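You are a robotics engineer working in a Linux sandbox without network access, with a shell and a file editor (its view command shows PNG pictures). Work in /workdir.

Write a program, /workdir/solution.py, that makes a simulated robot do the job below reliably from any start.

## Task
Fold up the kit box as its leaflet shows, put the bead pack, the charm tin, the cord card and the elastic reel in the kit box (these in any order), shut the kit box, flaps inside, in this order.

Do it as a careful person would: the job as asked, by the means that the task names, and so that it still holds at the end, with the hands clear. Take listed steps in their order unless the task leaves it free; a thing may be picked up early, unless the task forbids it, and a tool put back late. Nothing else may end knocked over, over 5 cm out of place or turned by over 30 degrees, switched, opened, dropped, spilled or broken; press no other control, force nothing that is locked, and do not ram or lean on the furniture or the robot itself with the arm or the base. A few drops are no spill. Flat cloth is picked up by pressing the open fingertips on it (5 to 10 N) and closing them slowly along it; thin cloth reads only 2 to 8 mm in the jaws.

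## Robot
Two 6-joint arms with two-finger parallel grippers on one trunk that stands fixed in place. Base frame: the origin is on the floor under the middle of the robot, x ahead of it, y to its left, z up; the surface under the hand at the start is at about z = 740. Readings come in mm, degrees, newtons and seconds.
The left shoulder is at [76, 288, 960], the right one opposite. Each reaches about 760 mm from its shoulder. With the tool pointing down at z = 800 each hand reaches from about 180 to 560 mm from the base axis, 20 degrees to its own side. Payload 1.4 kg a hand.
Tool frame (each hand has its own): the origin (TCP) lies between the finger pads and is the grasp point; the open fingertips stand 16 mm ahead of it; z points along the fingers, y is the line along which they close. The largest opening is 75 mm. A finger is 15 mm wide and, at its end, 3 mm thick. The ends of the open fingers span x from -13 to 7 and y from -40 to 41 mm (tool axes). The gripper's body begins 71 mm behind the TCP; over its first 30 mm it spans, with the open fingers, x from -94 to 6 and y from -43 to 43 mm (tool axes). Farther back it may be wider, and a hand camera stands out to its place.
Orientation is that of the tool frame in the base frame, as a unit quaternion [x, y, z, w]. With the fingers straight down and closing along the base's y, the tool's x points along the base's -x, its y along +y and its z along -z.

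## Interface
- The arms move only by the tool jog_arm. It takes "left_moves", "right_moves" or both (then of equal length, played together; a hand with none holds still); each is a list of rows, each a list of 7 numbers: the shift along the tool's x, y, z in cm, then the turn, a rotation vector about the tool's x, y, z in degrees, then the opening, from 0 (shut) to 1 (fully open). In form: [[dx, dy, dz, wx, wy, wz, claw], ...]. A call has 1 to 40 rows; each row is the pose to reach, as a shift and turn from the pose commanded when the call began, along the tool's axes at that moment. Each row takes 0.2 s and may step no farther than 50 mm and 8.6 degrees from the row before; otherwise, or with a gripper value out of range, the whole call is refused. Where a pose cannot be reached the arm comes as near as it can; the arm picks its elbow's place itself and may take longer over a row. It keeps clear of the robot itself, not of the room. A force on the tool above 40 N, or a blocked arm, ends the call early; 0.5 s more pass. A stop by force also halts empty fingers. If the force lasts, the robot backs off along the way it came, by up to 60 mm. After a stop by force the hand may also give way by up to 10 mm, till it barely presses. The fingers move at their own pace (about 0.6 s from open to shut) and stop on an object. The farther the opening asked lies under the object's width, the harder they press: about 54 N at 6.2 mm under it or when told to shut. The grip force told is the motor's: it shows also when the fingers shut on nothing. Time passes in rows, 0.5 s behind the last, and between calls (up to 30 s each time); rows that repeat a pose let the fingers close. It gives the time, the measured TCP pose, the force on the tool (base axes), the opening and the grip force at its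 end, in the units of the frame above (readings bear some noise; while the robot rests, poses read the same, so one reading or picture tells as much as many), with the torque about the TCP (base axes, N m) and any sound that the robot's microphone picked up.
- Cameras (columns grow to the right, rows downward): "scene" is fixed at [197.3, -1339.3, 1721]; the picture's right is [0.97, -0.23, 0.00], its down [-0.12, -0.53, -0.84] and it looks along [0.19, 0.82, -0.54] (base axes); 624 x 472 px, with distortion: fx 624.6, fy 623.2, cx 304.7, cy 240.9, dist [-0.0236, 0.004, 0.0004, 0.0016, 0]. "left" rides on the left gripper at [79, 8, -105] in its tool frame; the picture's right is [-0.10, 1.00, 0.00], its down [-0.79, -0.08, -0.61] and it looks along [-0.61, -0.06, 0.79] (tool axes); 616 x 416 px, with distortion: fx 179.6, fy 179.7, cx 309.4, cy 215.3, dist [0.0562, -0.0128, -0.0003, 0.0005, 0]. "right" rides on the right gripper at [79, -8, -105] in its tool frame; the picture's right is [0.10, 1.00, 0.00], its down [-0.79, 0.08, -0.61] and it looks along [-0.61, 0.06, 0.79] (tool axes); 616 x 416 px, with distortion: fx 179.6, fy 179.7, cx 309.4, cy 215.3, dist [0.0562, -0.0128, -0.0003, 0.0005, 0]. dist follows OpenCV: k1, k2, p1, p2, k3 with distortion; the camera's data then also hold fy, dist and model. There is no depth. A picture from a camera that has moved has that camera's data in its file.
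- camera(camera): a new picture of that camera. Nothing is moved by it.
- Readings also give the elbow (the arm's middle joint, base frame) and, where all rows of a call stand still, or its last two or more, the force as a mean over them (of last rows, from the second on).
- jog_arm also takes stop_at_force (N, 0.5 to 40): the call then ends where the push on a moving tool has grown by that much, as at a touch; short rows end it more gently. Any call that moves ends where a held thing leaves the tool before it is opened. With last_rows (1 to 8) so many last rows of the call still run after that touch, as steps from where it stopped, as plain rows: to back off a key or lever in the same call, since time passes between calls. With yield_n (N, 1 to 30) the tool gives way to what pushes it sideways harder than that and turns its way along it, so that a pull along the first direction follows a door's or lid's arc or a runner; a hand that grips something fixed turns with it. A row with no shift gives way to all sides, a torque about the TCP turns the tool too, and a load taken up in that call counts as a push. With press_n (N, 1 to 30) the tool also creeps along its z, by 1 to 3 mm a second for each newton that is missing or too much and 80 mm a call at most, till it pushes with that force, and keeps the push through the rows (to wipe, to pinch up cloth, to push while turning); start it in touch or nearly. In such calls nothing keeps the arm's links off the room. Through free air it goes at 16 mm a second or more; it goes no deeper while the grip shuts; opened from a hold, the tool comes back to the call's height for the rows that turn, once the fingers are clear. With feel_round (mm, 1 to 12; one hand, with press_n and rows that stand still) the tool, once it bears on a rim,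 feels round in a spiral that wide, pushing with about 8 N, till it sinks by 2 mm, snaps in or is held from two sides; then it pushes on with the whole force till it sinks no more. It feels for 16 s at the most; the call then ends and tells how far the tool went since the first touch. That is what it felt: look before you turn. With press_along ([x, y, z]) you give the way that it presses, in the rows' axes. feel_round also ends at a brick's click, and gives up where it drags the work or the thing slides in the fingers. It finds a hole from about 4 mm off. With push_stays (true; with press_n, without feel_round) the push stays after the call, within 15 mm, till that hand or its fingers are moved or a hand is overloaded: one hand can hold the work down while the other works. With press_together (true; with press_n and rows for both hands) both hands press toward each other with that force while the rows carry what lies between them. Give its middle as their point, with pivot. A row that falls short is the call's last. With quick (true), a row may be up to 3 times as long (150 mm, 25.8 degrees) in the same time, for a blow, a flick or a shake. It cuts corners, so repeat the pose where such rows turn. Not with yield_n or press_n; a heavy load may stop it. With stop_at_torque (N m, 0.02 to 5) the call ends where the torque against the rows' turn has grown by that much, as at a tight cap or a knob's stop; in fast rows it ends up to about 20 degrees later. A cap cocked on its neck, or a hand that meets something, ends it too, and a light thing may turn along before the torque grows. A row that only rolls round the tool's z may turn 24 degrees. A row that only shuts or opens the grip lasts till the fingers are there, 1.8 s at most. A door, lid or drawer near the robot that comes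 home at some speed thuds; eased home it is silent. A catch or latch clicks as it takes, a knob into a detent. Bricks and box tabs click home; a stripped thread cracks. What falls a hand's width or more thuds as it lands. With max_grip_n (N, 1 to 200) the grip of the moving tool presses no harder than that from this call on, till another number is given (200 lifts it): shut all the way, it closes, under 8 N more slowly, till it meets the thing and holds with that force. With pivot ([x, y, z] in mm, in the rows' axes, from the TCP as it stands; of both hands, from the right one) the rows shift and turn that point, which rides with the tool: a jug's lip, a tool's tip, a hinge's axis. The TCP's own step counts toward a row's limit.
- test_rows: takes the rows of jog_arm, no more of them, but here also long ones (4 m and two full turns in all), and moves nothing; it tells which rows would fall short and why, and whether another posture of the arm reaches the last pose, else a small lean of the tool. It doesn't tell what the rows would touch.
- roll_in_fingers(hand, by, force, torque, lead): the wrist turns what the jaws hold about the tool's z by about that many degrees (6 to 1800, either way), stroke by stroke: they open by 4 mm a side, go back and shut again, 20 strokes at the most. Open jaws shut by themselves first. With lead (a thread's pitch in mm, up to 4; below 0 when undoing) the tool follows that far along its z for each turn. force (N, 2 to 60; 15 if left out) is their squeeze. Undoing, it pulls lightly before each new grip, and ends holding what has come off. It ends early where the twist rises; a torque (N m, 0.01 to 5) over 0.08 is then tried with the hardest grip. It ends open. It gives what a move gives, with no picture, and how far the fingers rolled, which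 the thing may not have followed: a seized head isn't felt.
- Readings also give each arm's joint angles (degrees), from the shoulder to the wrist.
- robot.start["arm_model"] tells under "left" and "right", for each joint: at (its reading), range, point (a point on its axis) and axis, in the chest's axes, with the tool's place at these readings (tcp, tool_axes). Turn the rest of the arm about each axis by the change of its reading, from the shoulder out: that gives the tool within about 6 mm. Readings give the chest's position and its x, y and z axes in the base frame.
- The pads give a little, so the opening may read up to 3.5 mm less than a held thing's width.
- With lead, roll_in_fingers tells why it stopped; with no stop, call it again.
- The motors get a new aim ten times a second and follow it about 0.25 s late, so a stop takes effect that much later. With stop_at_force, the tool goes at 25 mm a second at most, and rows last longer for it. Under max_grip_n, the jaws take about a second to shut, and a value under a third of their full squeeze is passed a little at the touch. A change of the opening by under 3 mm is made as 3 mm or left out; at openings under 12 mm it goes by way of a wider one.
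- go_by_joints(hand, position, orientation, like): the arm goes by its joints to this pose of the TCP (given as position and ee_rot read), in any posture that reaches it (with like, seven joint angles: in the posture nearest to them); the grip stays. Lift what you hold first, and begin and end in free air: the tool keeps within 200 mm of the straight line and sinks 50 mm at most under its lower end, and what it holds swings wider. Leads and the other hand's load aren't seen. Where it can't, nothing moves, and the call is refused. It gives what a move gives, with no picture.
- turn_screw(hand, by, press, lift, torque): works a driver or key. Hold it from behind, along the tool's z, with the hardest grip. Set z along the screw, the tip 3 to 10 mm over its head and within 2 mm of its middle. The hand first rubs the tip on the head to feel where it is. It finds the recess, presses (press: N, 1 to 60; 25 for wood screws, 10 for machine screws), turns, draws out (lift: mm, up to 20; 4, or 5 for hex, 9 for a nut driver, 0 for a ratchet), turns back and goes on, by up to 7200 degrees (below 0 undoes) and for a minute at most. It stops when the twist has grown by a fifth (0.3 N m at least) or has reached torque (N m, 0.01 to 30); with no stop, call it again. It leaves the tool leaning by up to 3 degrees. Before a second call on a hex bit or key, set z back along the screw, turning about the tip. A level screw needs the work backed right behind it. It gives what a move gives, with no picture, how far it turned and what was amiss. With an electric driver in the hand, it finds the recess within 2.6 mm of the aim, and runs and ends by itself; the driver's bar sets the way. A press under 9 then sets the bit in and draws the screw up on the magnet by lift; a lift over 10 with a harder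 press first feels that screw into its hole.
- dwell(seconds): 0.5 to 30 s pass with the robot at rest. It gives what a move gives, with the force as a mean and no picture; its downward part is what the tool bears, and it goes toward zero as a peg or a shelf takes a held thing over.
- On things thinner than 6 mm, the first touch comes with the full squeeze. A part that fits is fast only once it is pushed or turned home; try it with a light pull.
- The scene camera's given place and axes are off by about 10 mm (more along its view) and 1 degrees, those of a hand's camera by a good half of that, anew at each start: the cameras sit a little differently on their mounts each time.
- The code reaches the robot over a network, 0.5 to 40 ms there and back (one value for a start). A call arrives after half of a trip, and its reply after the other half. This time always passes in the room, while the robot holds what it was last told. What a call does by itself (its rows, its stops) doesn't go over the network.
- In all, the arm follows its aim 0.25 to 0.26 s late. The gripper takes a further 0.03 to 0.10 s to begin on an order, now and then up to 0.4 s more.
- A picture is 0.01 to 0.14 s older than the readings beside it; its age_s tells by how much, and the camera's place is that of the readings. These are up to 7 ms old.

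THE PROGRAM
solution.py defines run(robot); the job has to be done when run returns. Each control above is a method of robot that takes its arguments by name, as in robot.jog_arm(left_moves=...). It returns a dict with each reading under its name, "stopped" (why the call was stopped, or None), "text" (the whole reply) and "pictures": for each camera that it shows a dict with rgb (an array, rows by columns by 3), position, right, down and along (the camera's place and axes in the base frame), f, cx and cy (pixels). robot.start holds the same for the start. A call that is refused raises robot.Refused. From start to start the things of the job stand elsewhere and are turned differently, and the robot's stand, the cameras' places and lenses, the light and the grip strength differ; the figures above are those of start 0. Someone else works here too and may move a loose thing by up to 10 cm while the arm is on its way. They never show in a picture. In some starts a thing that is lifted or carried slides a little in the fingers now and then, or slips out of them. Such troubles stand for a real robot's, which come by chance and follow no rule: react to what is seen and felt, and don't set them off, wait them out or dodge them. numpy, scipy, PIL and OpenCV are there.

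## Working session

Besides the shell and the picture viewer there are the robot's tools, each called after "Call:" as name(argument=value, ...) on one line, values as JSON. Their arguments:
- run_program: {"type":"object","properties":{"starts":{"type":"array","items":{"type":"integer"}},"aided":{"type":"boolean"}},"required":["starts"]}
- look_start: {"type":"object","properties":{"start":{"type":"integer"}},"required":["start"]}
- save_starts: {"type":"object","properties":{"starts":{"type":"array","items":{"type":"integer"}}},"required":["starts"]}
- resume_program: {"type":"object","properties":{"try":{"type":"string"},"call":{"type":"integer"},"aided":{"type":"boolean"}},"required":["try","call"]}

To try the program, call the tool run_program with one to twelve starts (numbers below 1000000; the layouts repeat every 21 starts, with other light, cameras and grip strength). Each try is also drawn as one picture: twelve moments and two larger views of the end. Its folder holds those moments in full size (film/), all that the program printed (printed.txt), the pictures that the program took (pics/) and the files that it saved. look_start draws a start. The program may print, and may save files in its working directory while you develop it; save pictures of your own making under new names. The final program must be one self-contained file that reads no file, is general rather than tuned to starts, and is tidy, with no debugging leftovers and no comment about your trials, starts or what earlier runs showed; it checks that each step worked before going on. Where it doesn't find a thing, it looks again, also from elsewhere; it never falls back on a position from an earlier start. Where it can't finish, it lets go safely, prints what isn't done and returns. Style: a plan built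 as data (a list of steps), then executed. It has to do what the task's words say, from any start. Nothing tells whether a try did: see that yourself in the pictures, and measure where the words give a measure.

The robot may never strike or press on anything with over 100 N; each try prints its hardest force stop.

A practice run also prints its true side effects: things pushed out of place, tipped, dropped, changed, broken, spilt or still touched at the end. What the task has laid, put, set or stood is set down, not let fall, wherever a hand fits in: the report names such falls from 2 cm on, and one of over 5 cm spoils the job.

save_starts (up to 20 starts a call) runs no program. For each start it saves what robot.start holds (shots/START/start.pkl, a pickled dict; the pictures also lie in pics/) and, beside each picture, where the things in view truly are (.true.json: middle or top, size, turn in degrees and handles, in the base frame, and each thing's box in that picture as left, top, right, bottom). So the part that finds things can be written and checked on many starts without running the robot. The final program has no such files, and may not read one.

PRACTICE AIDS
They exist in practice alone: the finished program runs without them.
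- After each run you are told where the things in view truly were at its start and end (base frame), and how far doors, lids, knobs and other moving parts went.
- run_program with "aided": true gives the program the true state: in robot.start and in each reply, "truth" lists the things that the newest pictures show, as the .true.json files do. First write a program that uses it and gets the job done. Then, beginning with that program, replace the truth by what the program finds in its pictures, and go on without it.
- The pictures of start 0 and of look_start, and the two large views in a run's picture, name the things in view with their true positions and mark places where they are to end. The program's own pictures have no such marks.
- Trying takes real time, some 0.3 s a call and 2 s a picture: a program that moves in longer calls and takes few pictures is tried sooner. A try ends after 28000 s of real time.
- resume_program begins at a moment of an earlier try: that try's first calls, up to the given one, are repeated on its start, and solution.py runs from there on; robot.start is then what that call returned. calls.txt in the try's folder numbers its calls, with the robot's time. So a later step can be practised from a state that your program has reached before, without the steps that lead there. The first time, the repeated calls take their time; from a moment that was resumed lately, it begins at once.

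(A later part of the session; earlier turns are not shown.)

```bash
cd /workdir && cat src/g_strokes.py src/h_job.py
```

```text
# ---------------------------------------------------------------- the hands' poses, in the box frame

OUTWARD = {"left": 180.0, "right": 0.0}     # the bearing of each hand's own side of the box


def pressing(point, toward, lean, pitch, side, height=0.0):
    """Shut fingers over a point of the flat card."""
    return reach([*point, HALF_CARD + height], attitude(toward, lean, pitch, side))


def holders(hand, points, toward):
    return parts(hand, pressing, [()], points, (toward, toward + 40, toward - 40), (32, 18), (10, 32), (1, -1))


def radial(name, angle):
    return cos(angle) * PANELS[name].outward + sin(angle) * Z


def at_panel(name, along, pitch, side, angle, radius, lean):
    """Shut fingers behind a panel that stands at an angle, leaning outward over its crease."""
    panel = PANELS[name]
    point = panel.hinge + along * panel.axis + radius * radial(name, angle) - HALF_CARD * radial(name, angle + 90)
    return reach(point, attitude(bearing(*panel.outward[:2]), lean, pitch, side))


def at_back_ear(hand, lean, roll, pitch, angle, radius=39.0):
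    """Shut fingers behind a back ear: low at first, so that the side does not lean in, then higher."""
    s, height = SIGN[hand], np.interp(angle, [25, 90], [13, 30])
    camera = 270 - s * np.interp(angle, [0, 150], [roll, 0])
    point = np.array([s * (96.5 + 0.1 * height - radius * sin(angle)), 61 + radius * cos(angle), height])
    R = turn(Y, s * lean) @ facing(camera, pitch)
    return reach(point + APEX[0] * R[:, 0], R)


def on_front_ear(hand, begin, pitch, angle):
    """Fingers astride a front ear, with the camera toward its crease from the angle `begin` on."""
    s = SIGN[hand]
    point = (s * (100 - 36 * sin(angle)), -61 - 36 * cos(angle), 27)
    return reach(point, facing(90 - s * max(angle, begin), pitch))


def on_side(hand, camera, along, pitch, out=0.0):
    """Fingers astride a side that stands."""
    return reach((SIGN[hand] * (96.5 + out), along, 19), facing(camera, pitch))


def front_contact(along, stage):
    """Where and which way to push the inner wall: up to stage 90 the front rises, then it rolls in."""
    wall, roll = min(stage, 90), max(stage - 90, 0)
    ahead = partial(radial, "front wall")
    way = ahead(stage + 90)
    point = (along, -64, HALF_CARD) + 43 * ahead(wall) + 7 * ahead(wall + roll / 2)
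    return point + np.interp(wall, [10, 70], [24, 31]) * ahead(stage) - np.interp(wall, [10, 55], [15, 3]) * way, way


def front_lean(stage):
    return np.interp(stage, [50, 90, 135, 180, 225], [50, 35, 30, 15, 0])


def front_gap(stage):
    """The opening that keeps the outer finger behind the front wall while the inner one rolls."""
    span = (front_contact(0, stage)[0][1] + 66) / cos(front_lean(stage)) + max(180 - stage, 0) / 2
    gap = min(1.2 * (stage - 100), span)
    return gap if gap > 12 else 0.0


def at_front(along, pitch, stage):
    R = turn(Y, -pitch * np.clip((stage - 50) / 80, 0, 1)) @ attitude(270, front_lean(stage), 0, -1)
    return reach(front_contact(along, stage)[0] + 2.5 * R[:, 0], R, front_gap(stage) / 2 + HALF_CARD)


def on_lid(pitch, side, wall, lid, radius, lean, off=0.0):
    """Shut fingers on the lid's outer face, or off it, while the back wall and the lid stand at these angles."""
    point = apply(fold({"back wall": wall, "lid": lid})["lid"], (0, 107 + radius, -off))
    return reach(point, attitude(90, lean, pitch, side))


def before_box(pitch, side, y, z, lean):
    """Shut fingers that lean away from the box's front."""
    return reach((0, y, z), attitude(270, lean, pitch, side))


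def grasp(camera, pitch, point=(0, 0), foot=0.0):
    """Fingers round a good that stands at a point."""
    offset = 9 * sin(pitch - 21) * np.array([cos(camera), sin(camera)])
    return reach([*(point - offset), foot + 3.5], facing(camera, pitch))


def side_grips():
    """Ways to slide the box by its left side."""
    return [(part,) for part in parts("left", on_side, [()], ["left"], (270, 90), (10, -15), (10, -15, 30))]


def flat_grips():
    """Ways to slide the flat blank under two fingertips, pressed on its ears or wings."""
    spots = [np.array([s * x, y]) for s in (-1, 1) for x, y in ((118, -86), (118, 86), (108, 178))]
    teams = []
    for toward in range(0, 360, 45):
        lefts, rights = ([parts(hand, pressing, [()], [spot], [way], [12], [24], [side])[0] for spot in spots]
                         for hand, way, side in (("left", toward, 1), ("right", toward + 180, -1)))
        teams += [(lefts[i], rights[j]) for i, j in itertools.permutations(range(len(spots)), 2)
                  if (spots[i] - spots[j]) @ (cos(toward), sin(toward)) > 130]
    return teams


# ---------------------------------------------------------------- what the steps share

SURVEY = [      # for each hand: where its tip is, and its attitude
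    {"left": ((380, 230, 900), (90, 10, 0, 1)), "right": ((360, -170, 900), (-90, 10, 0, -1))},
    {"left": ((470, 190, 850), (90, 35, 15, 1)), "right": ((440, -40, 860), (-90, 35, 15, -1))},
    {"left": ((400, 200, 860), (170, 15, 10, -1)), "right": ((430, -120, 850), (-170, 15, 10, 1))},
    {"left": ((430, 170, 860), (50, 10, 20, 1)), "right": ((400, -130, 880), (-50, 25, 15, -1))},
]


class Job:
    """The robot, what it knows of the scene, and the skills that several steps use."""

    def __init__(self, robot):
        self.tracker = Tracker(robot.start)
        self.arms = Arms(robot, self.tracker)
        self.table = self.planner = None

    # -- looking

    def survey(self):
        """Look round from several poses: find the box, the arms' errors, the mat and the goods."""
        arms, tracker = self.arms, self.tracker
        pictures = [arms.picture(hand) for hand in HANDS]
        for views in SURVEY:
            pictures += self.view(views)
        for picture in pictures:
            tracker.use_fingertips(picture)
        tracker.expect_place((450, 100, 0))
        if not self.search(pictures, 192, 180):
            raise Failed("the blank is not to be seen")
        self.table = Table(tracker, pictures)
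        self.planner = Planner(tracker, self.table)
        for name in GOODS:
            self.spot(name, pictures)

    def view(self, views):
        """Pictures from poses in the base frame, with the fingers open."""
        self.arms.rise(*HANDS, height=self.headroom())
        lift = shift(z=max(0.0, self.headroom() - 110))
        self.arms.travel({hand: inverse(self.arms.frame) @ lift @ reach(point, attitude(*way))
                          for hand, (point, way) in views.items()}, gap=dict.fromkeys(views, OPENING))
        return [self.arms.picture(hand) for hand in views]

    def take_in(self, pictures, place, mm, unknown=(), roughly=False):
        """Fit the box, believed near a place, to pictures; unless most of them fit, nothing is kept."""
        tracker, fits = self.tracker, []
        before = tracker.x.copy(), tracker.P.copy()
        tracker.expect_place(place, mm, mm / 2)
        for picture in pictures:
            tracker.move_on(picture)
            begin = next(tracker.candidates([picture], 48, 16)) if roughly and len(fits) < 2 else None
            fits.append(tracker.update(picture, unknown, begin))
        if np.mean(fits) < (0.7 if len(fits) > 2 else 0.5):
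            tracker.x, tracker.P = before
            return False
        self.arms.frame = on_table(tracker.place)
        return True

    def search(self, pictures, mm, degrees, unknown=()):
        places = self.tracker.candidates(pictures[:2], mm, degrees)
        return any(self.take_in(pictures, place, 30, unknown, roughly=True) for place in places)

    def look(self, *hands, mm=4.0, unknown=()):
        """Find the box from where the hands are or, failing that, from elsewhere; gives the pictures."""
        pictures = [self.arms.picture(hand) for hand in hands]
        if self.take_in(pictures, self.tracker.place, mm, unknown) or self.search(pictures, 112, 32, unknown):
            return pictures
        for views in SURVEY[::3]:
            if self.search(pictures := self.view(views), 160, 64, unknown):
                return pictures
        raise Failed("the box is not to be seen")

    def measure(self, *scans):
        """Raise the hands and look how some creases stand; each scan gives the angles to try for some of them."""
        self.arms.rise(*HANDS, height=self.headroom())
        pictures = self.look(*HANDS, unknown=[name for ranges in scans for name in ranges])
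        for ranges in scans:
            self.tracker.scan(pictures, ranges)
        return self.tracker.angles

    def spot(self, name, pictures, near=None):
        """Look for a good in pictures, near a place or all over the mat, and note where it is."""
        table = self.table
        low, high = (table.low, table.high) if near is None else (near[:2] - 60, near[:2] + 60)
        foot = BOARD.height if near is None else table.foot(near)
        place = find_good(self.tracker, pictures, GOODS[name], low, high, foot)
        if place is not None:
            table.goods[name] = place
        return place

    # -- moving

    def headroom(self):
        return card_points(self.tracker.angles)[:, 2].max() + 55

    def approach(self, goals, gap=None):
        """Bring hands over poses, with shut fingers unless told, and look at the box from there."""
        arms, height, place = self.arms, max(self.headroom(), 90), self.tracker.place
        arms.rise(*HANDS, height=height)
        arms.travel({hand: shift(z=height - tip_of(goals[hand])[2]) @ goals[hand] if hand in goals else None
                     for hand in HANDS}, gap={**dict.fromkeys(goals, 0.0), **(gap or {})})
        postures = [arms.arm[hand].target for hand in goals]
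        self.look(*goals)
        if norm((self.tracker.place - place) * (1, 1, 3)) > 30 or postures[0] is not arms.arm[[*goals][0]].target:
            raise Failed("the box is not where it was")

    def hold(self, holder, force):
        """Press the card onto the table."""
        self.arms.go({holder.hand: holder.stroke(10.0)})
        self.arms.go({holder.hand: holder.stroke()}, push={holder.hand: -force * Z}, mm=5)

    def braced(self, hand, path, push, **options):
        """Take a hand through poses with a push, while the other one, which holds the box, bears half of it."""
        arms, other = self.arms, OTHER[hand]
        counter = np.r_[-0.5 * push[:2], arms.push(other)[2]]
        arms.go({hand: path, other: arms.aim(other)}, push={hand: push, other: counter}, **options)

    def follow(self, hand, stroke, contact, begin, end, force, most, gap=None, step=13.0, between=None):
        """Push along a stroke, the harder the more the hand lags; gives how far it got.

        `contact` tells the point that is pushed, and which way, at each stage of the stroke.
        """
        arms, at, stalls, aside = self.arms, begin, 0, 0.0
        for _ in range(30):
            aim = min(at + step, end)
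            point, way = contact(aim)
            way = unit(way + contact(at)[1])
            across = unit(np.cross(way, np.cross(contact(at + 30)[1], contact(at - 30)[1])))
            self.braced(hand, stroke(aim), force * way + aside * across, gap=gap and {hand: gap(aim)}, mm=6)
            if between:
                between()
            got = apply(arms.pose(hand) @ inverse(stroke(aim)), point)
            stages = np.arange(at - 20, aim + 25)
            reached = stages[np.argmin([norm(contact(stage)[0] - got) for stage in stages])]
            stalls = stalls + 1 if reached < at + step / 4 and force >= most else 0
            soft = arms.compliance(hand)
            force = np.clip(force + 1.1 * (point - got) @ way / (way @ soft @ way) + 0.3, 0, most)
            aside = np.clip(aside + 0.45 * (contact(reached)[0] - got) @ across / (across @ soft @ across), -3, 3)
            at = reached
            if at > end - 4 or stalls > 1:
                break
        return at

    def steer(self, goals, times=1):
        """Move to poses against whatever resists, by adding to the pushes what is missing."""
        arms = self.arms
        pushes = {hand: arms.push(hand) for hand in goals}
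        for _ in range(times):
            for hand, T in goals.items():
                lag = tip_of(arms.aim(hand)) - arms.tip(hand)
                pushes[hand] = np.clip(pushes[hand] + lag * (0.3, 0.9, 0.9) / np.diag(arms.compliance(hand)), -14, 14)
            arms.go(goals, push=pushes, mm=5, hold=1)

    def ease(self, *hands):
        """Take the load off hands where they are."""
        self.arms.go({hand: self.arms.pose(hand) for hand in hands})

    def let_go(self):
        """Open the fingers a little and raise both hands clear."""
        arms = self.arms
        arms.go({h: arms.pose(h) for h in HANDS}, gap={h: arms.gap(h) + 12 * (arms.gap(h) > 1) for h in HANDS}, hold=2)
        arms.rise(*HANDS, height=max(self.headroom(), 100))

    # -- sliding the box to where a step can be done

    def pinch(self, grip):
        """Take a side between the fingers, which sets it upright."""
        arms, hand = self.arms, grip.hand
        out = np.clip(25 * cos(self.tracker.angles[f"{hand} side"]), 0, 15)
        arms.go({hand: [shift(z=35) @ grip.stroke(out), grip.stroke(out)]}, mm=20)
        arms.go({hand: grip.stroke()}, gap={hand: 0.0}, hold=4, max_grip_n=200)
        if not 0.6 < arms.gap(hand) < 6:
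            raise Failed(f"the {hand} side is not between the fingers")
        self.tracker.expect_angles({f"{hand} side": 88})

    def carry(self, grip, path):
        arms, hand = self.arms, grip.hand
        self.approach({hand: grip.stroke()}, gap={hand: 48})
        self.pinch(grip)
        arms.go({hand: list(inverse(arms.frame) @ on_table(path[1:]) @ shift(z=2) @ grip.stroke())}, mm=18, degrees=5)
        arms.frame = on_table(path[-1])
        arms.go({hand: grip.stroke()})
        arms.go({hand: grip.stroke()}, gap={hand: 24}, hold=2)

    def drag(self, team, path, force=7.0):
        arms = self.arms
        self.approach({part.hand: part.stroke() for part in team})
        arms.go({part.hand: part.stroke(10.0) for part in team})
        arms.go({part.hand: part.stroke() for part in team}, push=dict.fromkeys(HANDS, -force * Z), mm=5)
        frames = inverse(arms.frame) @ on_table(path)
        for k in range(0, len(path) - 1, 2):
            paths = {part.hand: list(frames[k:k + 3] @ part.stroke()) for part in team}
            ways = {hand: tip_of(poses[-1]) - tip_of(poses[0]) for hand, poses in paths.items()}
            pushes = {hand: force * (0.55 * way / max(norm(way), 12) - Z) for hand, way in ways.items()}
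            arms.go({hand: poses[1:] for hand, poses in paths.items()}, push=pushes, mm=10, degrees=4)
        arms.go({hand: arms.pose(hand) for hand in HANDS}, push=dict.fromkeys(HANDS, -2 * Z))

    def make_ready(self, steps):
        """Choose the team for the first of these steps, after sliding the box to a better place if need be."""
        planner, tracker = self.planner, self.tracker
        for _ in range(7):
            team, margin = planner.choose(steps[0].teams(self))
            if margin >= ENOUGH:
                return team
            standing = tracker.angles["left side"] > 55
            grips = side_grips() if standing else flat_grips()
            path = planner.route(grips, (step.teams(self) for step in steps))
            if len(path) < 2:
                break
            grip, path = planner.leg(grips, path)
            if standing:
                self.carry(*grip, path)
            else:
                self.drag(grip, path)
            tracker.expect_place(path[-1])
            self.arms.rise(*HANDS, height=max(self.headroom(), 100))
            self.look(*(part.hand for part in grip), mm=15)
        team, margin = planner.choose(steps[0].teams(self))
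        if margin < -2:
            raise Failed("there is no place at which the hands can do it")
        return team
```

```bash
cd /workdir && cat src/i_steps.py src/d_motion.py
```

```text
# ---------------------------------------------------------------- the steps

class Step:
    """A step has a title, the angles at which it leaves creases, its teams, and a way to perform it."""
    title, result, known_teams = "", {}, None

    def card(self, done=False, without=()):
        """Points on the card as it stands before or after this step."""
        steps = PLAN[:PLAN.index(self) + done]
        return card_points({name: angle for step in steps for name, angle in step.result.items()}, without)

    def teams(self, job):
        self.known_teams = self.known_teams or self.find_teams()
        return self.known_teams


class FoldUp(Step):
    """Lift a flat panel by its edge and bend it so far that it springs back to where it belongs."""

    def __init__(self, hand, name, bend, rest, alongs, holds, grab, lift):
        self.hand, self.name, self.bend, self.rest = hand, name, bend, rest
        self.alongs, self.holds, self.grab, self.lift = alongs, holds, grab, lift
        self.title, self.result, self.width = f"fold up the {name}", {name: rest}, PANELS[name].width

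    def find_teams(self):
        w = self.width
        keys = [(0, w + 16, 0), (40, w + 2, -33), (4, w + 22, 35), (90, w - 12, 35), (self.bend, w - 12, 35)]
        workers = parts(self.hand, partial(at_panel, self.name), keys, self.alongs, (12, 24, 35), (1, -1))
        away = bearing(*-PANELS[self.name].outward[:2])
        return pairs(clear_of(self.card(), workers),
                     clear_of(self.card(done=True), holders(OTHER[self.hand], self.holds, away)))

    def raise_edge(self, job, stroke, grab):
        """Press the fingertip against the panel's edge and let friction take the edge up; False if it slips."""
        arms, hand, w, out = job.arms, self.hand, self.width, PANELS[self.name].outward
        arms.go({hand: [shift(z=20) @ stroke(0, w + 12, 6), shift(z=6) @ stroke(0, w + 9, 6)]})
        arms.go({hand: stroke(0, w + 7, 6)}, push={hand: -1.5 * Z}, mm=4)
        job.braced(hand, stroke(0, w + 1, 6), -4.5 * out - 1.5 * Z, mm=3)
        found = shift(*np.clip(arms.tip(hand) - tip_of(stroke(0, w + 1, 6)), (-5, -5, -5), 5))
        for angle in (0, 7, 14, 22, 31, 40):
            push = self.lift * np.interp(angle, [0, 18], [-0.1, 1]) * radial(self.name, angle + 90)
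            goal = found @ stroke(angle, w + 1, 6 - angle)
            job.braced(hand, goal, push - grab * radial(self.name, angle), mm=3, degrees=4, hold=angle == 0)
            if norm(arms.tip(hand) - tip_of(goal)) > 20:
                job.braced(hand, shift(z=20) @ stroke(angle, w + 14, 0), np.zeros(3))
                return angle > 31
        job.braced(hand, stroke(30, w + 14, -20), np.zeros(3))
        return True

    def perform(self, job, worker, holder):
        arms, hand, w, stroke = job.arms, self.hand, self.width, worker.stroke

        def contact(angle):
            return tip_of(stroke(angle, w - 12, 35)), radial(self.name, angle + 90)

        job.approach({hand: stroke(0, w + 13, 0), holder.hand: holder.stroke()})
        job.hold(holder, 24)
        if job.tracker.angles[self.name] < 12 and not any(
                self.raise_edge(job, stroke, self.grab + more) for more in (0, 2, 4)):
            raise Failed("its edge slips off the finger")
        arms.go({hand: [stroke(15, w + 18, 35), stroke(2, w + 16, 35)]})
        job.braced(hand, stroke(2, w - 9, 35), -1.5 * Z, mm=6)
        job.follow(hand, lambda angle: stroke(angle, w - 12, 35), contact, 10, self.bend, 3, 12)
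        if self.rest > 60:
            arms.wait(6)
        back = np.arange(self.bend - 20, self.rest - 30, -20)
        job.braced(hand, [stroke(angle, w - 10, 35) for angle in back] + [stroke(self.rest - 25, w + 14, 35)],
                   np.zeros(3), mm=12)
        job.tracker.expect_angles(self.result)
        angle = job.measure({self.name: np.arange(0, 130, 4)})[self.name]
        if angle < self.rest - 14:
            raise Failed(f"it stands at {angle:.0f} degrees")


class FoldEar(Step):
    """Swing an ear in past its place, so that it springs back to lie along the wall."""

    def __init__(self, hand, end):
        self.hand, self.name, self.side = hand, f"{hand} {end} ear", f"{hand} side"
        self.title, self.result = f"fold in the {self.name}", {self.name: 88}

    def with_holders(self, workers):
        spots = [(-SIGN[self.hand] * x, 0) for x in (35, 15)]
        return pairs(clear_of(self.card(without=[self.name]), workers, -3),
                     clear_of(self.card(done=True), holders(OTHER[self.hand], spots, OUTWARD[OTHER[self.hand]])))

    def check(self, job):
        job.tracker.expect_angles(self.result)
        angles = job.measure({self.side: np.arange(55, 96, 8), self.name: np.arange(0, 121, 8)})
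        if angles[self.name] < 68:
            raise Failed(f"it stands at {angles[self.name]:.0f} degrees")


class FoldBackEar(FoldEar):
    def __init__(self, hand):
        super().__init__(hand, "back")

    def find_teams(self):
        keys = [(-45, 45), (25,), (90,), (165,)]
        return self.with_holders(parts(self.hand, partial(at_back_ear, self.hand), keys, (22, 10), (50, 25), (0, 18)))

    def perform(self, job, worker, holder):
        arms, hand, stroke = job.arms, self.hand, worker.stroke
        job.approach({hand: stroke(-45, 45), holder.hand: holder.stroke()})
        job.hold(holder, 12)
        arms.go({hand: stroke(-45, 45)})
        for begin, end in ((-20, 25), (25, 80), (80, 140), (140, 165)):
            push = 1.2 * np.array([-SIGN[hand] * cos(end), -sin(end), 0])
            arms.go({hand: [stroke(angle) for angle in np.linspace(begin, end, 6)[1:]]}, push={hand: push}, mm=10)
        arms.go({hand: [stroke(angle) for angle in (140, 115, 90, 70)]}, mm=15)
        self.check(job)


class FoldFrontEar(FoldEar):
    def __init__(self, hand):
        super().__init__(hand, "front")

    def find_teams(self):
        keys = [(-5,), (90,), (170,)]
        return self.with_holders(parts(self.hand, partial(on_front_ear, self.hand), keys, (10, 25, 40), (10, 24), gap=6))

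    def perform(self, job, worker, holder):
        arms, hand, stroke = job.arms, self.hand, worker.stroke
        begin = job.tracker.angles[self.name] - 5
        job.approach({hand: stroke(begin), holder.hand: holder.stroke()}, gap={hand: 42})
        job.hold(holder, 12)
        arms.go({hand: stroke(begin)})
        arms.go({hand: stroke(begin + 15)}, gap={hand: 22})
        arms.go({hand: stroke(begin + 35)}, gap={hand: 6}, hold=3)
        arms.go({hand: [stroke(angle) for angle in np.linspace(begin + 45, 170, 14)]}, mm=10, degrees=8, hold=2)
        arms.go({hand: [stroke(angle) for angle in (160, 140, 120, 100, 88)]}, gap={hand: 12}, degrees=8)
        self.check(job)


class LockFront(Step):
    """Raise the front wall, roll the inner wall over the ears and press its tabs into their slots."""
    title, result = "raise and lock the front wall", {"front wall": 90, "wall top": 81, "inner wall": 98}
    TILT = about(np.array([0.0, 260.0, 0.0]), X, -5.5)

    def find_teams(self):
        grips = parts("left", partial(on_side, "left"), [()], (90, 270), (15, 30), (15, -15, 30))
        workers = parts("right", at_front, [(-8,), (12,), (90,), (150,), (200,), (250,)], (10, 35), (15, 28))
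        return pairs(workers, clear_of(self.card(without=["left side"]), grips))

    def get_under(self, job, stroke, grip):
        """Tip the front off the table and slide the other hand's fingers under it."""
        arms, wedge = job.arms, stroke(12)
        wedge = shift(z=8 - tip_of(wedge)[2]) @ wedge
        arms.go({"left": self.TILT @ grip, "right": shift(y=-32, z=40) @ wedge})
        arms.go({"right": shift(y=-28) @ wedge})
        arms.go({"right": wedge}, mm=8)
        arms.go({"left": grip, "right": wedge}, push={"left": (0, -2, -6), "right": (0, 2, 2)}, mm=5, hold=2)

    def perform(self, job, worker, holder):
        arms, stroke, grip = job.arms, worker.stroke, holder.stroke()
        along, pitch = stroke.args
        contact = partial(front_contact, along)
        upright = turn(Y, -pitch) @ attitude(270, 0, 0, -1)

        def keep_up():
            """The box goes with the hand that pinches it."""
            held = arms.frame @ arms.pose("left") @ inverse(grip)
            yaw = bearing(*held[:2, 0])
            corner = apply(held, tip_of(grip)) - turn(Z, yaw) @ tip_of(grip)
            job.tracker.expect_place((*corner[:2], yaw))
            arms.frame = on_table(job.tracker.place)

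        job.approach({"left": grip, "right": stroke(-8)}, gap={"left": 48})
        job.pinch(holder)
        self.get_under(job, stroke, grip)
        arms.go({"left": grip}, push={"left": -16 * Z})
        keep_up()
        stage = job.follow("right", stroke, contact, 12, 90, 2.5, 6, between=keep_up)
        job.follow("right", stroke, contact, stage, 250, 4, 10, gap=front_gap, step=14, between=keep_up)
        for gap, force in ((20, 4), (15, 6), (12, 8), (0, 10)):
            job.braced("right", reach((along, -66 + max(gap, 9) / 2, 18), upright), -force * Z,
                       gap={"right": gap}, mm=4, hold=2)
        arms.go({"right": reach((along, -61, 18), upright)}, gap={"right": 30}, hold=3)
        keep_up()
        arms.heard = ""
        arms.go({"right": reach((along, -61, 62), upright)})
        arms.go({"right": reach((along, -60, 60), upright)}, gap={"right": 0}, hold=3)
        arms.go({"right": reach((along, -60, 50), upright)}, mm=5)
        for force in (5, 12, 18):
            arms.go({"right": reach((along, -60, 46), upright)}, push={"right": -force * Z}, hold=2)
            if "click" in arms.heard:
                break
        job.ease(*HANDS)
        arms.go({"left": arms.aim("left")}, gap={"left": 24}, hold=2)
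        job.tracker.expect_angles({**self.result, **{f"{h} {n}": 90 for h in HANDS for n in ("side", "front ear")}})
        if "click" not in arms.heard:
            raise Failed("the tabs did not click")
        job.measure()


class RaiseLid(Step):
    """Lift the lid by its flap, so that it stays far enough off the table for a hand to get behind it."""
    title, result = "raise the lid", {"back wall": 18, "lid": 29}

    @staticmethod
    def under_flap(pitch, side, raised, flap=48.0, off=3.0):
        place = fold({"back wall": 0.42 * raised, "lid": 0.58 * raised, "flap": flap})["flap"]
        return reach(apply(place, (0, 239, -off)), attitude(90, np.interp(raised, [0, 90], [55, 35]), pitch, side))

    def find_teams(self):
        workers = parts("left", self.under_flap, [(0,), (50,), (105,)], (15, 28, 0), (1,))
        return pairs(workers, clear_of(self.card(done=True), holders("right", [(0, 12)], 270)))

    def perform(self, job, worker, holder):
        arms = job.arms
        stroke = partial(worker.stroke, flap=job.tracker.angles["flap"])

        def contact(raised):
            return tip_of(stroke(raised)), unit(tip_of(stroke(raised + 1)) - tip_of(stroke(raised)))

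        job.approach({"left": shift(y=35) @ stroke(0), "right": holder.stroke()})
        job.hold(holder, 18)
        arms.go({"left": shift(y=35) @ stroke(0)})
        arms.go({"left": stroke(0)}, mm=8)
        job.follow("left", stroke, contact, 0, 105, 2, 7, step=15)
        job.braced("left", [stroke(raised) for raised in (90, 70, 50, 35)] + [shift(y=35) @ stroke(35)], np.zeros(3))
        job.tracker.expect_angles(self.result)
        angles = job.measure({"back wall": np.arange(0, 41, 5), "lid": np.arange(0, 51, 5)})
        if angles["back wall"] + angles["lid"] < 35:
            raise Failed("it lies too low")


class Pack(Step):
    """Take a good from where it lies and set it down on the box's floor."""

    def __init__(self, name):
        self.name, self.good, self.title = name, GOODS[name], f"put the {name} in the box"

    def span(self, camera):
        """The good's size along the jaws, with the camera at a bearing from its length."""
        return self.good.length if camera % 180 else self.good.width

    def best_pick(self, job, hand, camera, pitch):
        """The margin and the stroke of the best grasp that can end with this attitude in the box."""
        place = job.table.goods[self.name]
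        turns = range(0, 360, 20) if self.good.round else (0, 180)
        picks = parts(hand, grasp, [((0, 0), job.table.foot(place))], [camera + t for t in turns], [pitch],
                      gap=min(self.span(camera) + 24, OPENING))
        return max(((job.planner.margin(pick, on_table([place]), self.name)[0] + pick.cost, pick.stroke)
                    for pick in picks), key=lambda rated: rated[0])

    def teams(self, job):
        if self.name not in job.table.goods:
            self.find(job)
        packed = [step.good for step in PLAN[:PLAN.index(self)] if isinstance(step, Pack)]
        tops = [patch(np.subtract(g.slot, 40), np.add(g.slot, 40), 4, 3 + g.height - TABLE) for g in packed]
        points = np.vstack([self.card()] + [top[g.distance(top, (*g.slot, 0), g.length) < 0] for g, top in zip(packed, tops)])
        teams = []
        for hand, camera in itertools.product(("right", "left"), (180, 270, 0, 90)):
            drops = parts(hand, grasp, [(self.good.slot, 3.0)], [camera], (21, 12, 30, 38), gap=self.span(camera) + 6)
            for drop in clear_of(points, drops, 0):
                margin = self.best_pick(job, hand, *drop.stroke.args)[0]
                drop.cost += max(7 - margin, 0) + (self.span(camera) > 50)
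                teams.append((drop,))
        return teams

    def find(self, job):
        for views in SURVEY:
            if job.spot(self.name, job.view(views)) is not None:
                return
        raise Failed("it is not to be seen")

    def take(self, job, hand, camera, pitch):
        arms, table = job.arms, job.table
        stroke, first = self.best_pick(job, hand, camera, pitch)[1], table.goods[self.name]

        def over(height):
            place = table.goods[self.name]
            return inverse(arms.frame) @ on_table(place) @ stroke((0, 0), table.foot(place) + height)

        arms.rise(*HANDS, height=100)
        arms.travel({hand: over(85), OTHER[hand]: None}, gap={hand: OPENING})
        for height in (32, 20):
            picture = arms.picture(hand)
            if job.spot(self.name, [picture], table.goods[self.name]) is None and job.spot(self.name, [picture]) is None:
                del table.goods[self.name]
                raise Failed("it is gone")
            if norm(table.goods[self.name][:2] - first[:2]) > 30:
                raise Failed("it has been moved")
            arms.go({hand: over(height)}, mm=15, hold=1)
        arms.go({hand: over(20)}, gap={hand: self.span(camera) + 24})
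        arms.go({hand: over(0)}, mm=8, hold=1)
        arms.go({hand: over(0)}, gap={hand: 0.0}, hold=6, max_grip_n=16)
        self.check_held(job, hand, camera)
        arms.go({hand: over(58)}, mm=20)

    def check_held(self, job, hand, camera):
        if abs(job.arms.gap(hand) - self.span(camera)) > 7:
< truncated lines 294-302 >
...     self.check_held(job, hand, camera)
        job.take_in([arms.picture(hand)], job.tracker.place, 4)
        arms.go({hand: drop.stroke(self.good.slot, 52)}, mm=10, hold=1)
        arms.go({hand: drop.stroke(self.good.slot, 8)}, mm=12)
        arms.go({hand: drop.stroke(self.good.slot, 3)}, push={hand: -1.5 * Z}, mm=3, hold=1)
        self.check_held(job, hand, camera)
        del job.table.goods[self.name]
        arms.go({hand: arms.pose(hand)}, gap={hand: arms.gap(hand) + 9}, hold=3, max_grip_n=200)
        arms.rise(hand, height=100)


class Shut(Step):
    """Push the lid over, steer its flap behind the front wall with a finger, and press it down."""
    title, result = "shut the box", {"back wall": 90, "lid": 90, "flap": 90}
    RADIUS = 60.0

    def find_teams(self):
        pushers = parts("left", on_lid, [(18, 29, self.RADIUS, 60, 20), (90, 40, self.RADIUS, 40),
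                                         (90, 65, self.RADIUS, 35), (90, 90, self.RADIUS, 35)], (15, 28, 0), (1,))
        guides = parts("right", before_box, [(-45, 43, 60), (-45, 43, 60), (-96, 59, 13), (-50, 51, 13)], (20, 30, 10), (-1,))
        return pairs(pushers, guides)

    def perform(self, job, pusher, guide):
        arms, front = job.arms, guide.stroke
        wall, lid = (job.tracker.angles[name] for name in ("back wall", "lid"))

        def stroke(raised, off=0.0):
            back = np.interp(raised, [wall + lid, 135], [wall, 91])
            return pusher.stroke(back, raised - back, self.RADIUS, np.interp(raised, [45, 140], [60, 35]), off)

        def contact(raised):
            return tip_of(stroke(raised)), unit(tip_of(stroke(raised + 4)) - tip_of(stroke(raised - 4)))

        behind = stroke(wall + lid, 14)
        job.approach({"left": shift(y=85) @ behind, "right": front(-45, 43, 60)})
        arms.go({"left": shift(y=70, z=25) @ behind, "right": front(-45, 52, 60)})
        arms.go({"right": front(-45, 43, 60)}, push={"right": (0, 1, -12)}, mm=5, hold=2)
        arms.go({"left": behind}, mm=15)
        job.follow("left", stroke, contact, wall + lid, 153, 2, 8, step=15)
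        arms.go({"left": stroke(154), "right": front(-45, 48, 60)}, push={"left": (0, -1.2, -2.5)})
        job.steer({"left": stroke(154), "right": front(-47, 54, 60)}, 2)
        arms.go({"right": [front(-75, 60, 60), front(-100, 64, 45), front(-98, 59, 13)]}, mm=12, push={"right": arms.push("right")})
        job.steer({"left": stroke(159), "right": front(-94, 59, 13)}, 2)
        for y, z in ((-78, 59), (-72, 56), (-66, 53), (-60, 51), (-55, 50)):
            job.steer({"left": stroke(158), "right": front(y, z, 13)})
        for _ in range(6):
            job.steer({"left": stroke(158), "right": front(-50, 51, 13)})
            if arms.tip("right")[1] > -53:
                break
        for raised in (162, 166, 169, 170, 170, 170):
            job.steer({"left": stroke(raised), "right": front(-51, 51, 13)})
            if arms.tip("left")[2] < tip_of(stroke(167))[2]:
                break
        arms.go({"right": front(-80, 56, 13)}, mm=10)
        arms.go({"left": stroke(176)}, push={"left": (0, -2, -4)}, mm=4)
        job.steer({"left": stroke(182)}, 3)
        job.ease("left")
        job.tracker.expect_angles(self.result)
        angles = job.measure({"back wall": np.arange(40, 91, 10), "lid": np.arange(30, 97, 6)})
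        if angles["back wall"] + angles["lid"] < 170:
            raise Failed("the lid stands open")


def side(hand):
    spots = [(-SIGN[hand] * x, 0) for x in (30, 50)]
    return FoldUp(hand, f"{hand} side", 152, 83, (0, 25, -25), spots, 12, 4.2)


def wing(hand):
    return FoldUp(hand, f"{hand} wing", 184, 100, (0, -15, 15), [(-SIGN[hand] * x, 170) for x in (15, 35)], 12, 4.5)


PLAN = [
    side("left"), side("right"),
    FoldBackEar("left"), FoldFrontEar("left"), FoldBackEar("right"), FoldFrontEar("right"),
    LockFront(),
    wing("left"), wing("right"),
    FoldUp("left", "flap", 108, 48, (0, 40, -40), [(0, 180), (30, 180), (-30, 180)], 16, 7),
    RaiseLid(),
    Pack("bead pack"), Pack("cord card"), Pack("charm tin"), Pack("elastic reel"),
    Shut(),
]
ATTEMPTS = 4


def attempt(job, steps):
    """Do the first of these steps, again if it fails."""
    for left in reversed(range(ATTEMPTS)):
        try:
            return steps[0].perform(job, *job.make_ready(steps))
        except Failed as trouble:
            print(f"{steps[0].title}: {trouble}")
            job.let_go()
            if not left:
                raise


def run(robot):
    job, todo = Job(robot), list(PLAN)
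    try:
        job.survey()
        while todo:
            attempt(job, todo)
            todo.pop(0)
    except (Failed, robot.Refused) as trouble:
        print(f"Giving up: {trouble}. Not done: {'; '.join(step.title for step in todo)}.")
    job.arms.rise(*HANDS, height=job.headroom() + 40)
# ---------------------------------------------------------------- moving the soft arms

FRICTION = np.array([0.22, 0.8, 0.55, 0.45, 0.5, 0.35])     # how far each joint trails its command
STIFFNESS = np.array([80.0, 80.0, 80.0, 10.0, 10.0, 10.0])  # N m per radian
FLEX = np.array([0.14, 0.11, 0.11, 0.02, 0.03, 0.03])       # the links give so much more, unseen by the readings
MOST_LEAD = np.array([120.0, 18.0])                         # mm, degrees; farther off its command, an arm is blocked
PARK = np.array([0.0, 12.0, 108.0, 55.0, 90.0, 0.0])        # joint angles out of the other arm's way


def give(hand, q, push):
    """How far the motors give under the push of the tip, and how far that moves the tip and turns the tool."""
    T, centres, axes = arm_chain(hand, q)
    levers = np.cross(axes, tip_of(T) - centres)
    radians = push @ levers.T / 1000 / STIFFNESS
    return np.degrees(radians), radians @ levers, np.degrees(radians @ axes)


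def bearable(hand, q, push):
    """As much of a push as the arm can exert."""
    return push / max(1.0, *norm(give(hand, q, push)[1:]) / MOST_LEAD)


@dataclass
class Arm:
    sent: np.ndarray        # the pose that the robot was last told
    target: np.ndarray      # the joint readings that are wanted
    gap: float
    sliding: np.ndarray = field(default_factory=lambda: np.zeros(6))    # which way each joint last went
    push: np.ndarray = field(default_factory=lambda: np.zeros(3))       # the force that the tip exerts
    lead: np.ndarray = field(default_factory=lambda: np.zeros(6))       # how far the motors give under it


class Arms:
    """Moves both tools to true poses, given in a working frame, and lets their tips push."""

    def __init__(self, robot, tracker):
        self.robot, self.tracker, self.reply = robot, tracker, robot.start
        self.frame, self.heard = np.eye(4), ""
        self.arm = {hand: self.at_rest(hand, read_tool(self.reply, hand)) for hand in HANDS}

    def at_rest(self, hand, T):
        return Arm(T, joints_for(hand, T), min(self.gap(hand), OPENING))

    def joints(self, hand):
        """The joint readings, less what the links give under the load."""
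        arm, read = self.arm[hand], joints_for(hand, read_tool(self.reply, hand))
        return read - FLEX * (arm.target + (1 + FLEX) * arm.lead - read)

    def gap(self, hand):
        return self.reply[f"{hand}_finger_gap"]

    def pose(self, hand):
        return inverse(self.frame) @ self.tracker.tool(hand, self.joints(hand))

    def aim(self, hand):
        return inverse(self.frame) @ self.tracker.tool(hand, self.arm[hand].target)

    def tip(self, hand):
        return tip_of(self.pose(hand))

    def push(self, hand):
        return self.frame[:3, :3].T @ self.arm[hand].push

    def compliance(self, hand):
        """How far the tip moves per newton along each axis."""
        axes = self.frame[:3, :3]
        return give(hand, self.arm[hand].target, axes.T)[1] @ axes

    def go(self, paths, push=None, gap=None, mm=30.0, degrees=6.0, hold=0, **options):
        """Take hands through poses together; hands that are not named keep their pose and push."""
        paths = {h: list(path) if isinstance(path, list) else [path] for h, path in paths.items()}
        count = max(map(len, paths.values()))
        paths = {h: [self.aim(h)] + path + path[-1:] * (count - len(path)) for h, path in paths.items()}
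        rows = {h: [] for h in paths}
        for k in range(count):
            n = max(steps_between(path[k], path[k + 1], mm, degrees) for path in paths.values())
            for h, path in paths.items():
                rows[h] += [self.frame @ blend(path[k], path[k + 1], (i + 1) / n) for i in range(n)]
        self.run({h: self.tracker.joints(h, np.array(poses)) for h, poses in rows.items()}, push, gap, hold, **options)

    def run(self, routes, push=None, gap=None, hold=0, **options):
        """Follow rows of joint angles, leading each joint by its friction and by the load it is to bear."""
        for hand, route in routes.items():
            if joint_slack(route).min() < -7 or (abs(route - np.clip(route, *LIMITS.T)) > 1.5).any():
                raise Failed(f"the {hand} hand cannot reach")
        commands = {}
        for hand, route in routes.items():
            arm, commands[hand] = self.arm[hand], []
            wanted = self.frame[:3, :3] @ (push or {}).get(hand, np.zeros(3))
            for i, q in enumerate(list(route) + [route[-1]] * hold):
                arm.push = bearable(hand, q, wanted if i or len(route) + hold == 1 else (arm.push + wanted) / 2)
                lead = give(hand, q, arm.push)[0]
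                arm.sliding = np.clip(arm.sliding + 4 * (q - arm.target) + (lead - arm.lead), -1, 1)
                arm.target, arm.lead = q, lead
                command = q + arm.sliding * FRICTION + (1 + FLEX) * lead
                command[2] = max(command[2], FOREARM_BEND + 4)
                commands[hand].append(tool_at(hand, np.clip(command, *(LIMITS + (0.5, -0.5)).T)))
            arm.gap = float(np.clip((gap or {}).get(hand, arm.gap), 0, OPENING))
        self.send(commands, options)

    def send(self, commands, options):
        """Jog through commanded poses, in calls and steps of the size that the robot takes."""
        def row(hand, T):
            D = inverse(self.arm[hand].sent) @ T
            return [*map(float, D[:3, 3] / 10), *map(float, rotation_vector(D[:3, :3])), self.arm[hand].gap / OPENING]

        todo = [dict(zip(commands, poses)) for poses in zip(*commands.values())]
        while todo:
            rows, last = [], {h: self.arm[h].sent for h in todo[0]}
            for poses in todo:
                n = max(steps_between(last[h], T, 48, 8.4) for h, T in poses.items())
                rows += [{h: blend(last[h], T, (i + 1) / n) for h, T in poses.items()} for i in range(n)]
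                last = poses
            batch, todo = rows[:40], rows[40:]
            self.reply = self.robot.jog_arm(**{f"{h}_moves": [row(h, T[h]) for T in batch] for h in last}, **options)
            text, stopped = self.reply["text"], self.reply["stopped"]
            self.heard += "".join(line for line in text.splitlines() if line.startswith("heard"))
            if stopped and "left the tool" in stopped:
                done = int(stopped.split("row ")[1].split()[0])
                resting = {h: self.arm[h].sent for h in HANDS}
                todo = [{**resting, **poses} for poses in batch[min(done, len(batch) - 1):] + todo]
                self.get_in_step()
            elif stopped or "out of reach" in text:
                self.get_in_step()
                self.arm = {hand: self.at_rest(hand, self.arm[hand].sent) for hand in HANDS}
                raise Failed(stopped or "a pose was out of reach")
            else:
                for hand, T in batch[-1].items():
                    self.arm[hand].sent = T

    def get_in_step(self):
        """After a stop the robot's command is known only roughly; a move by the joints sets it anew."""
        for hand in HANDS:
            self.arm[hand].sent = read_tool(self.reply, hand)
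            try:
                self.reply = self.robot.go_by_joints(
                    hand=hand, position=list(self.reply[f"{hand}_position"]),
                    orientation=list(self.reply[f"{hand}_ee_rot"]), like=list(self.reply[f"{hand}_joint angles"]))
            except self.robot.Refused as refusal:
                print(f"the {hand} arm is out of step: {refusal}")

    def rise(self, *hands, height=110.0, gap=None):
        """Lift hands straight up from where they are till their tips are that high over the table."""
        paths = {}
        for hand in hands:
            T = self.pose(hand)
            lift = TABLE + height - apply(self.frame, tip_of(T))[2]
            if lift > 1:
                self.arm[hand].target = self.joints(hand)
                paths[hand] = shift(z=lift) @ T
        if paths:
            self.go(paths, gap=gap)

    def swing(self, stops):
        """Rows of joint angles through stops, along which no tip sinks under its way's ends."""
        rows = {h: [] for h in stops}
        for k in range(len(next(iter(stops.values()))) - 1):
            n = max(int((abs(q[k + 1] - q[k]) / [5, 5, 6, 7, 7, 8]).max()) + 1 for q in stops.values())
            for hand, q in stops.items():
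                low = min(tip_of(tool_at(hand, end))[2] for end in q[k:k + 2])
                for share in np.arange(1, n + 1) / n:
                    T = tool_at(hand, q[k] + share * (q[k + 1] - q[k]))
                    rows[hand].append(shift(z=max(0.0, low - tip_of(T)[2])) @ T)
        return rows

    def travel(self, goals, gap=None):
        """Swing raised hands to far poses (None parks one), round each other if need be."""
        ends = {h: PARK if T is None else self.tracker.joints(h, self.frame @ T) for h, T in goals.items()}
        ways = []
        for detour in ((), *[(h,) for h in goals], tuple(goals)):
            stops = {}
            for hand, end in ends.items():
                now = self.arm[hand].target
                aside = [np.r_[PARK[:5], q[5]] for q in (now, end)] if hand in detour else [now] * 2 * bool(detour)
                stops[hand] = [now, *aside, end]
            rows = self.swing(stops)
            poses = [rows.get(h) or itertools.repeat(tool_at(h, self.arm[h].target)) for h in HANDS]
            ways.append((min(hands_apart(*pair) for pair in zip(*poses)), rows))
            if ways[-1][0] > 25:
                break
        rows = max(ways, key=lambda way: way[0])[1]
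        self.run({h: joints_for(h, np.array(poses)) for h, poses in rows.items()}, gap=gap, hold=1)

    def wait(self, seconds):
        self.reply = self.robot.dwell(seconds=seconds)

    def picture(self, hand):
        lens = self.robot.camera(camera=hand)["pictures"][hand]
        flex = joints_for(hand, read_tool(self.reply, hand)) - self.joints(hand)
        return Picture(hand, lens, joints_for(hand, read_camera(lens) @ inverse(self.tracker.mounts[hand])) - flex,
                       self.gap(hand))
```

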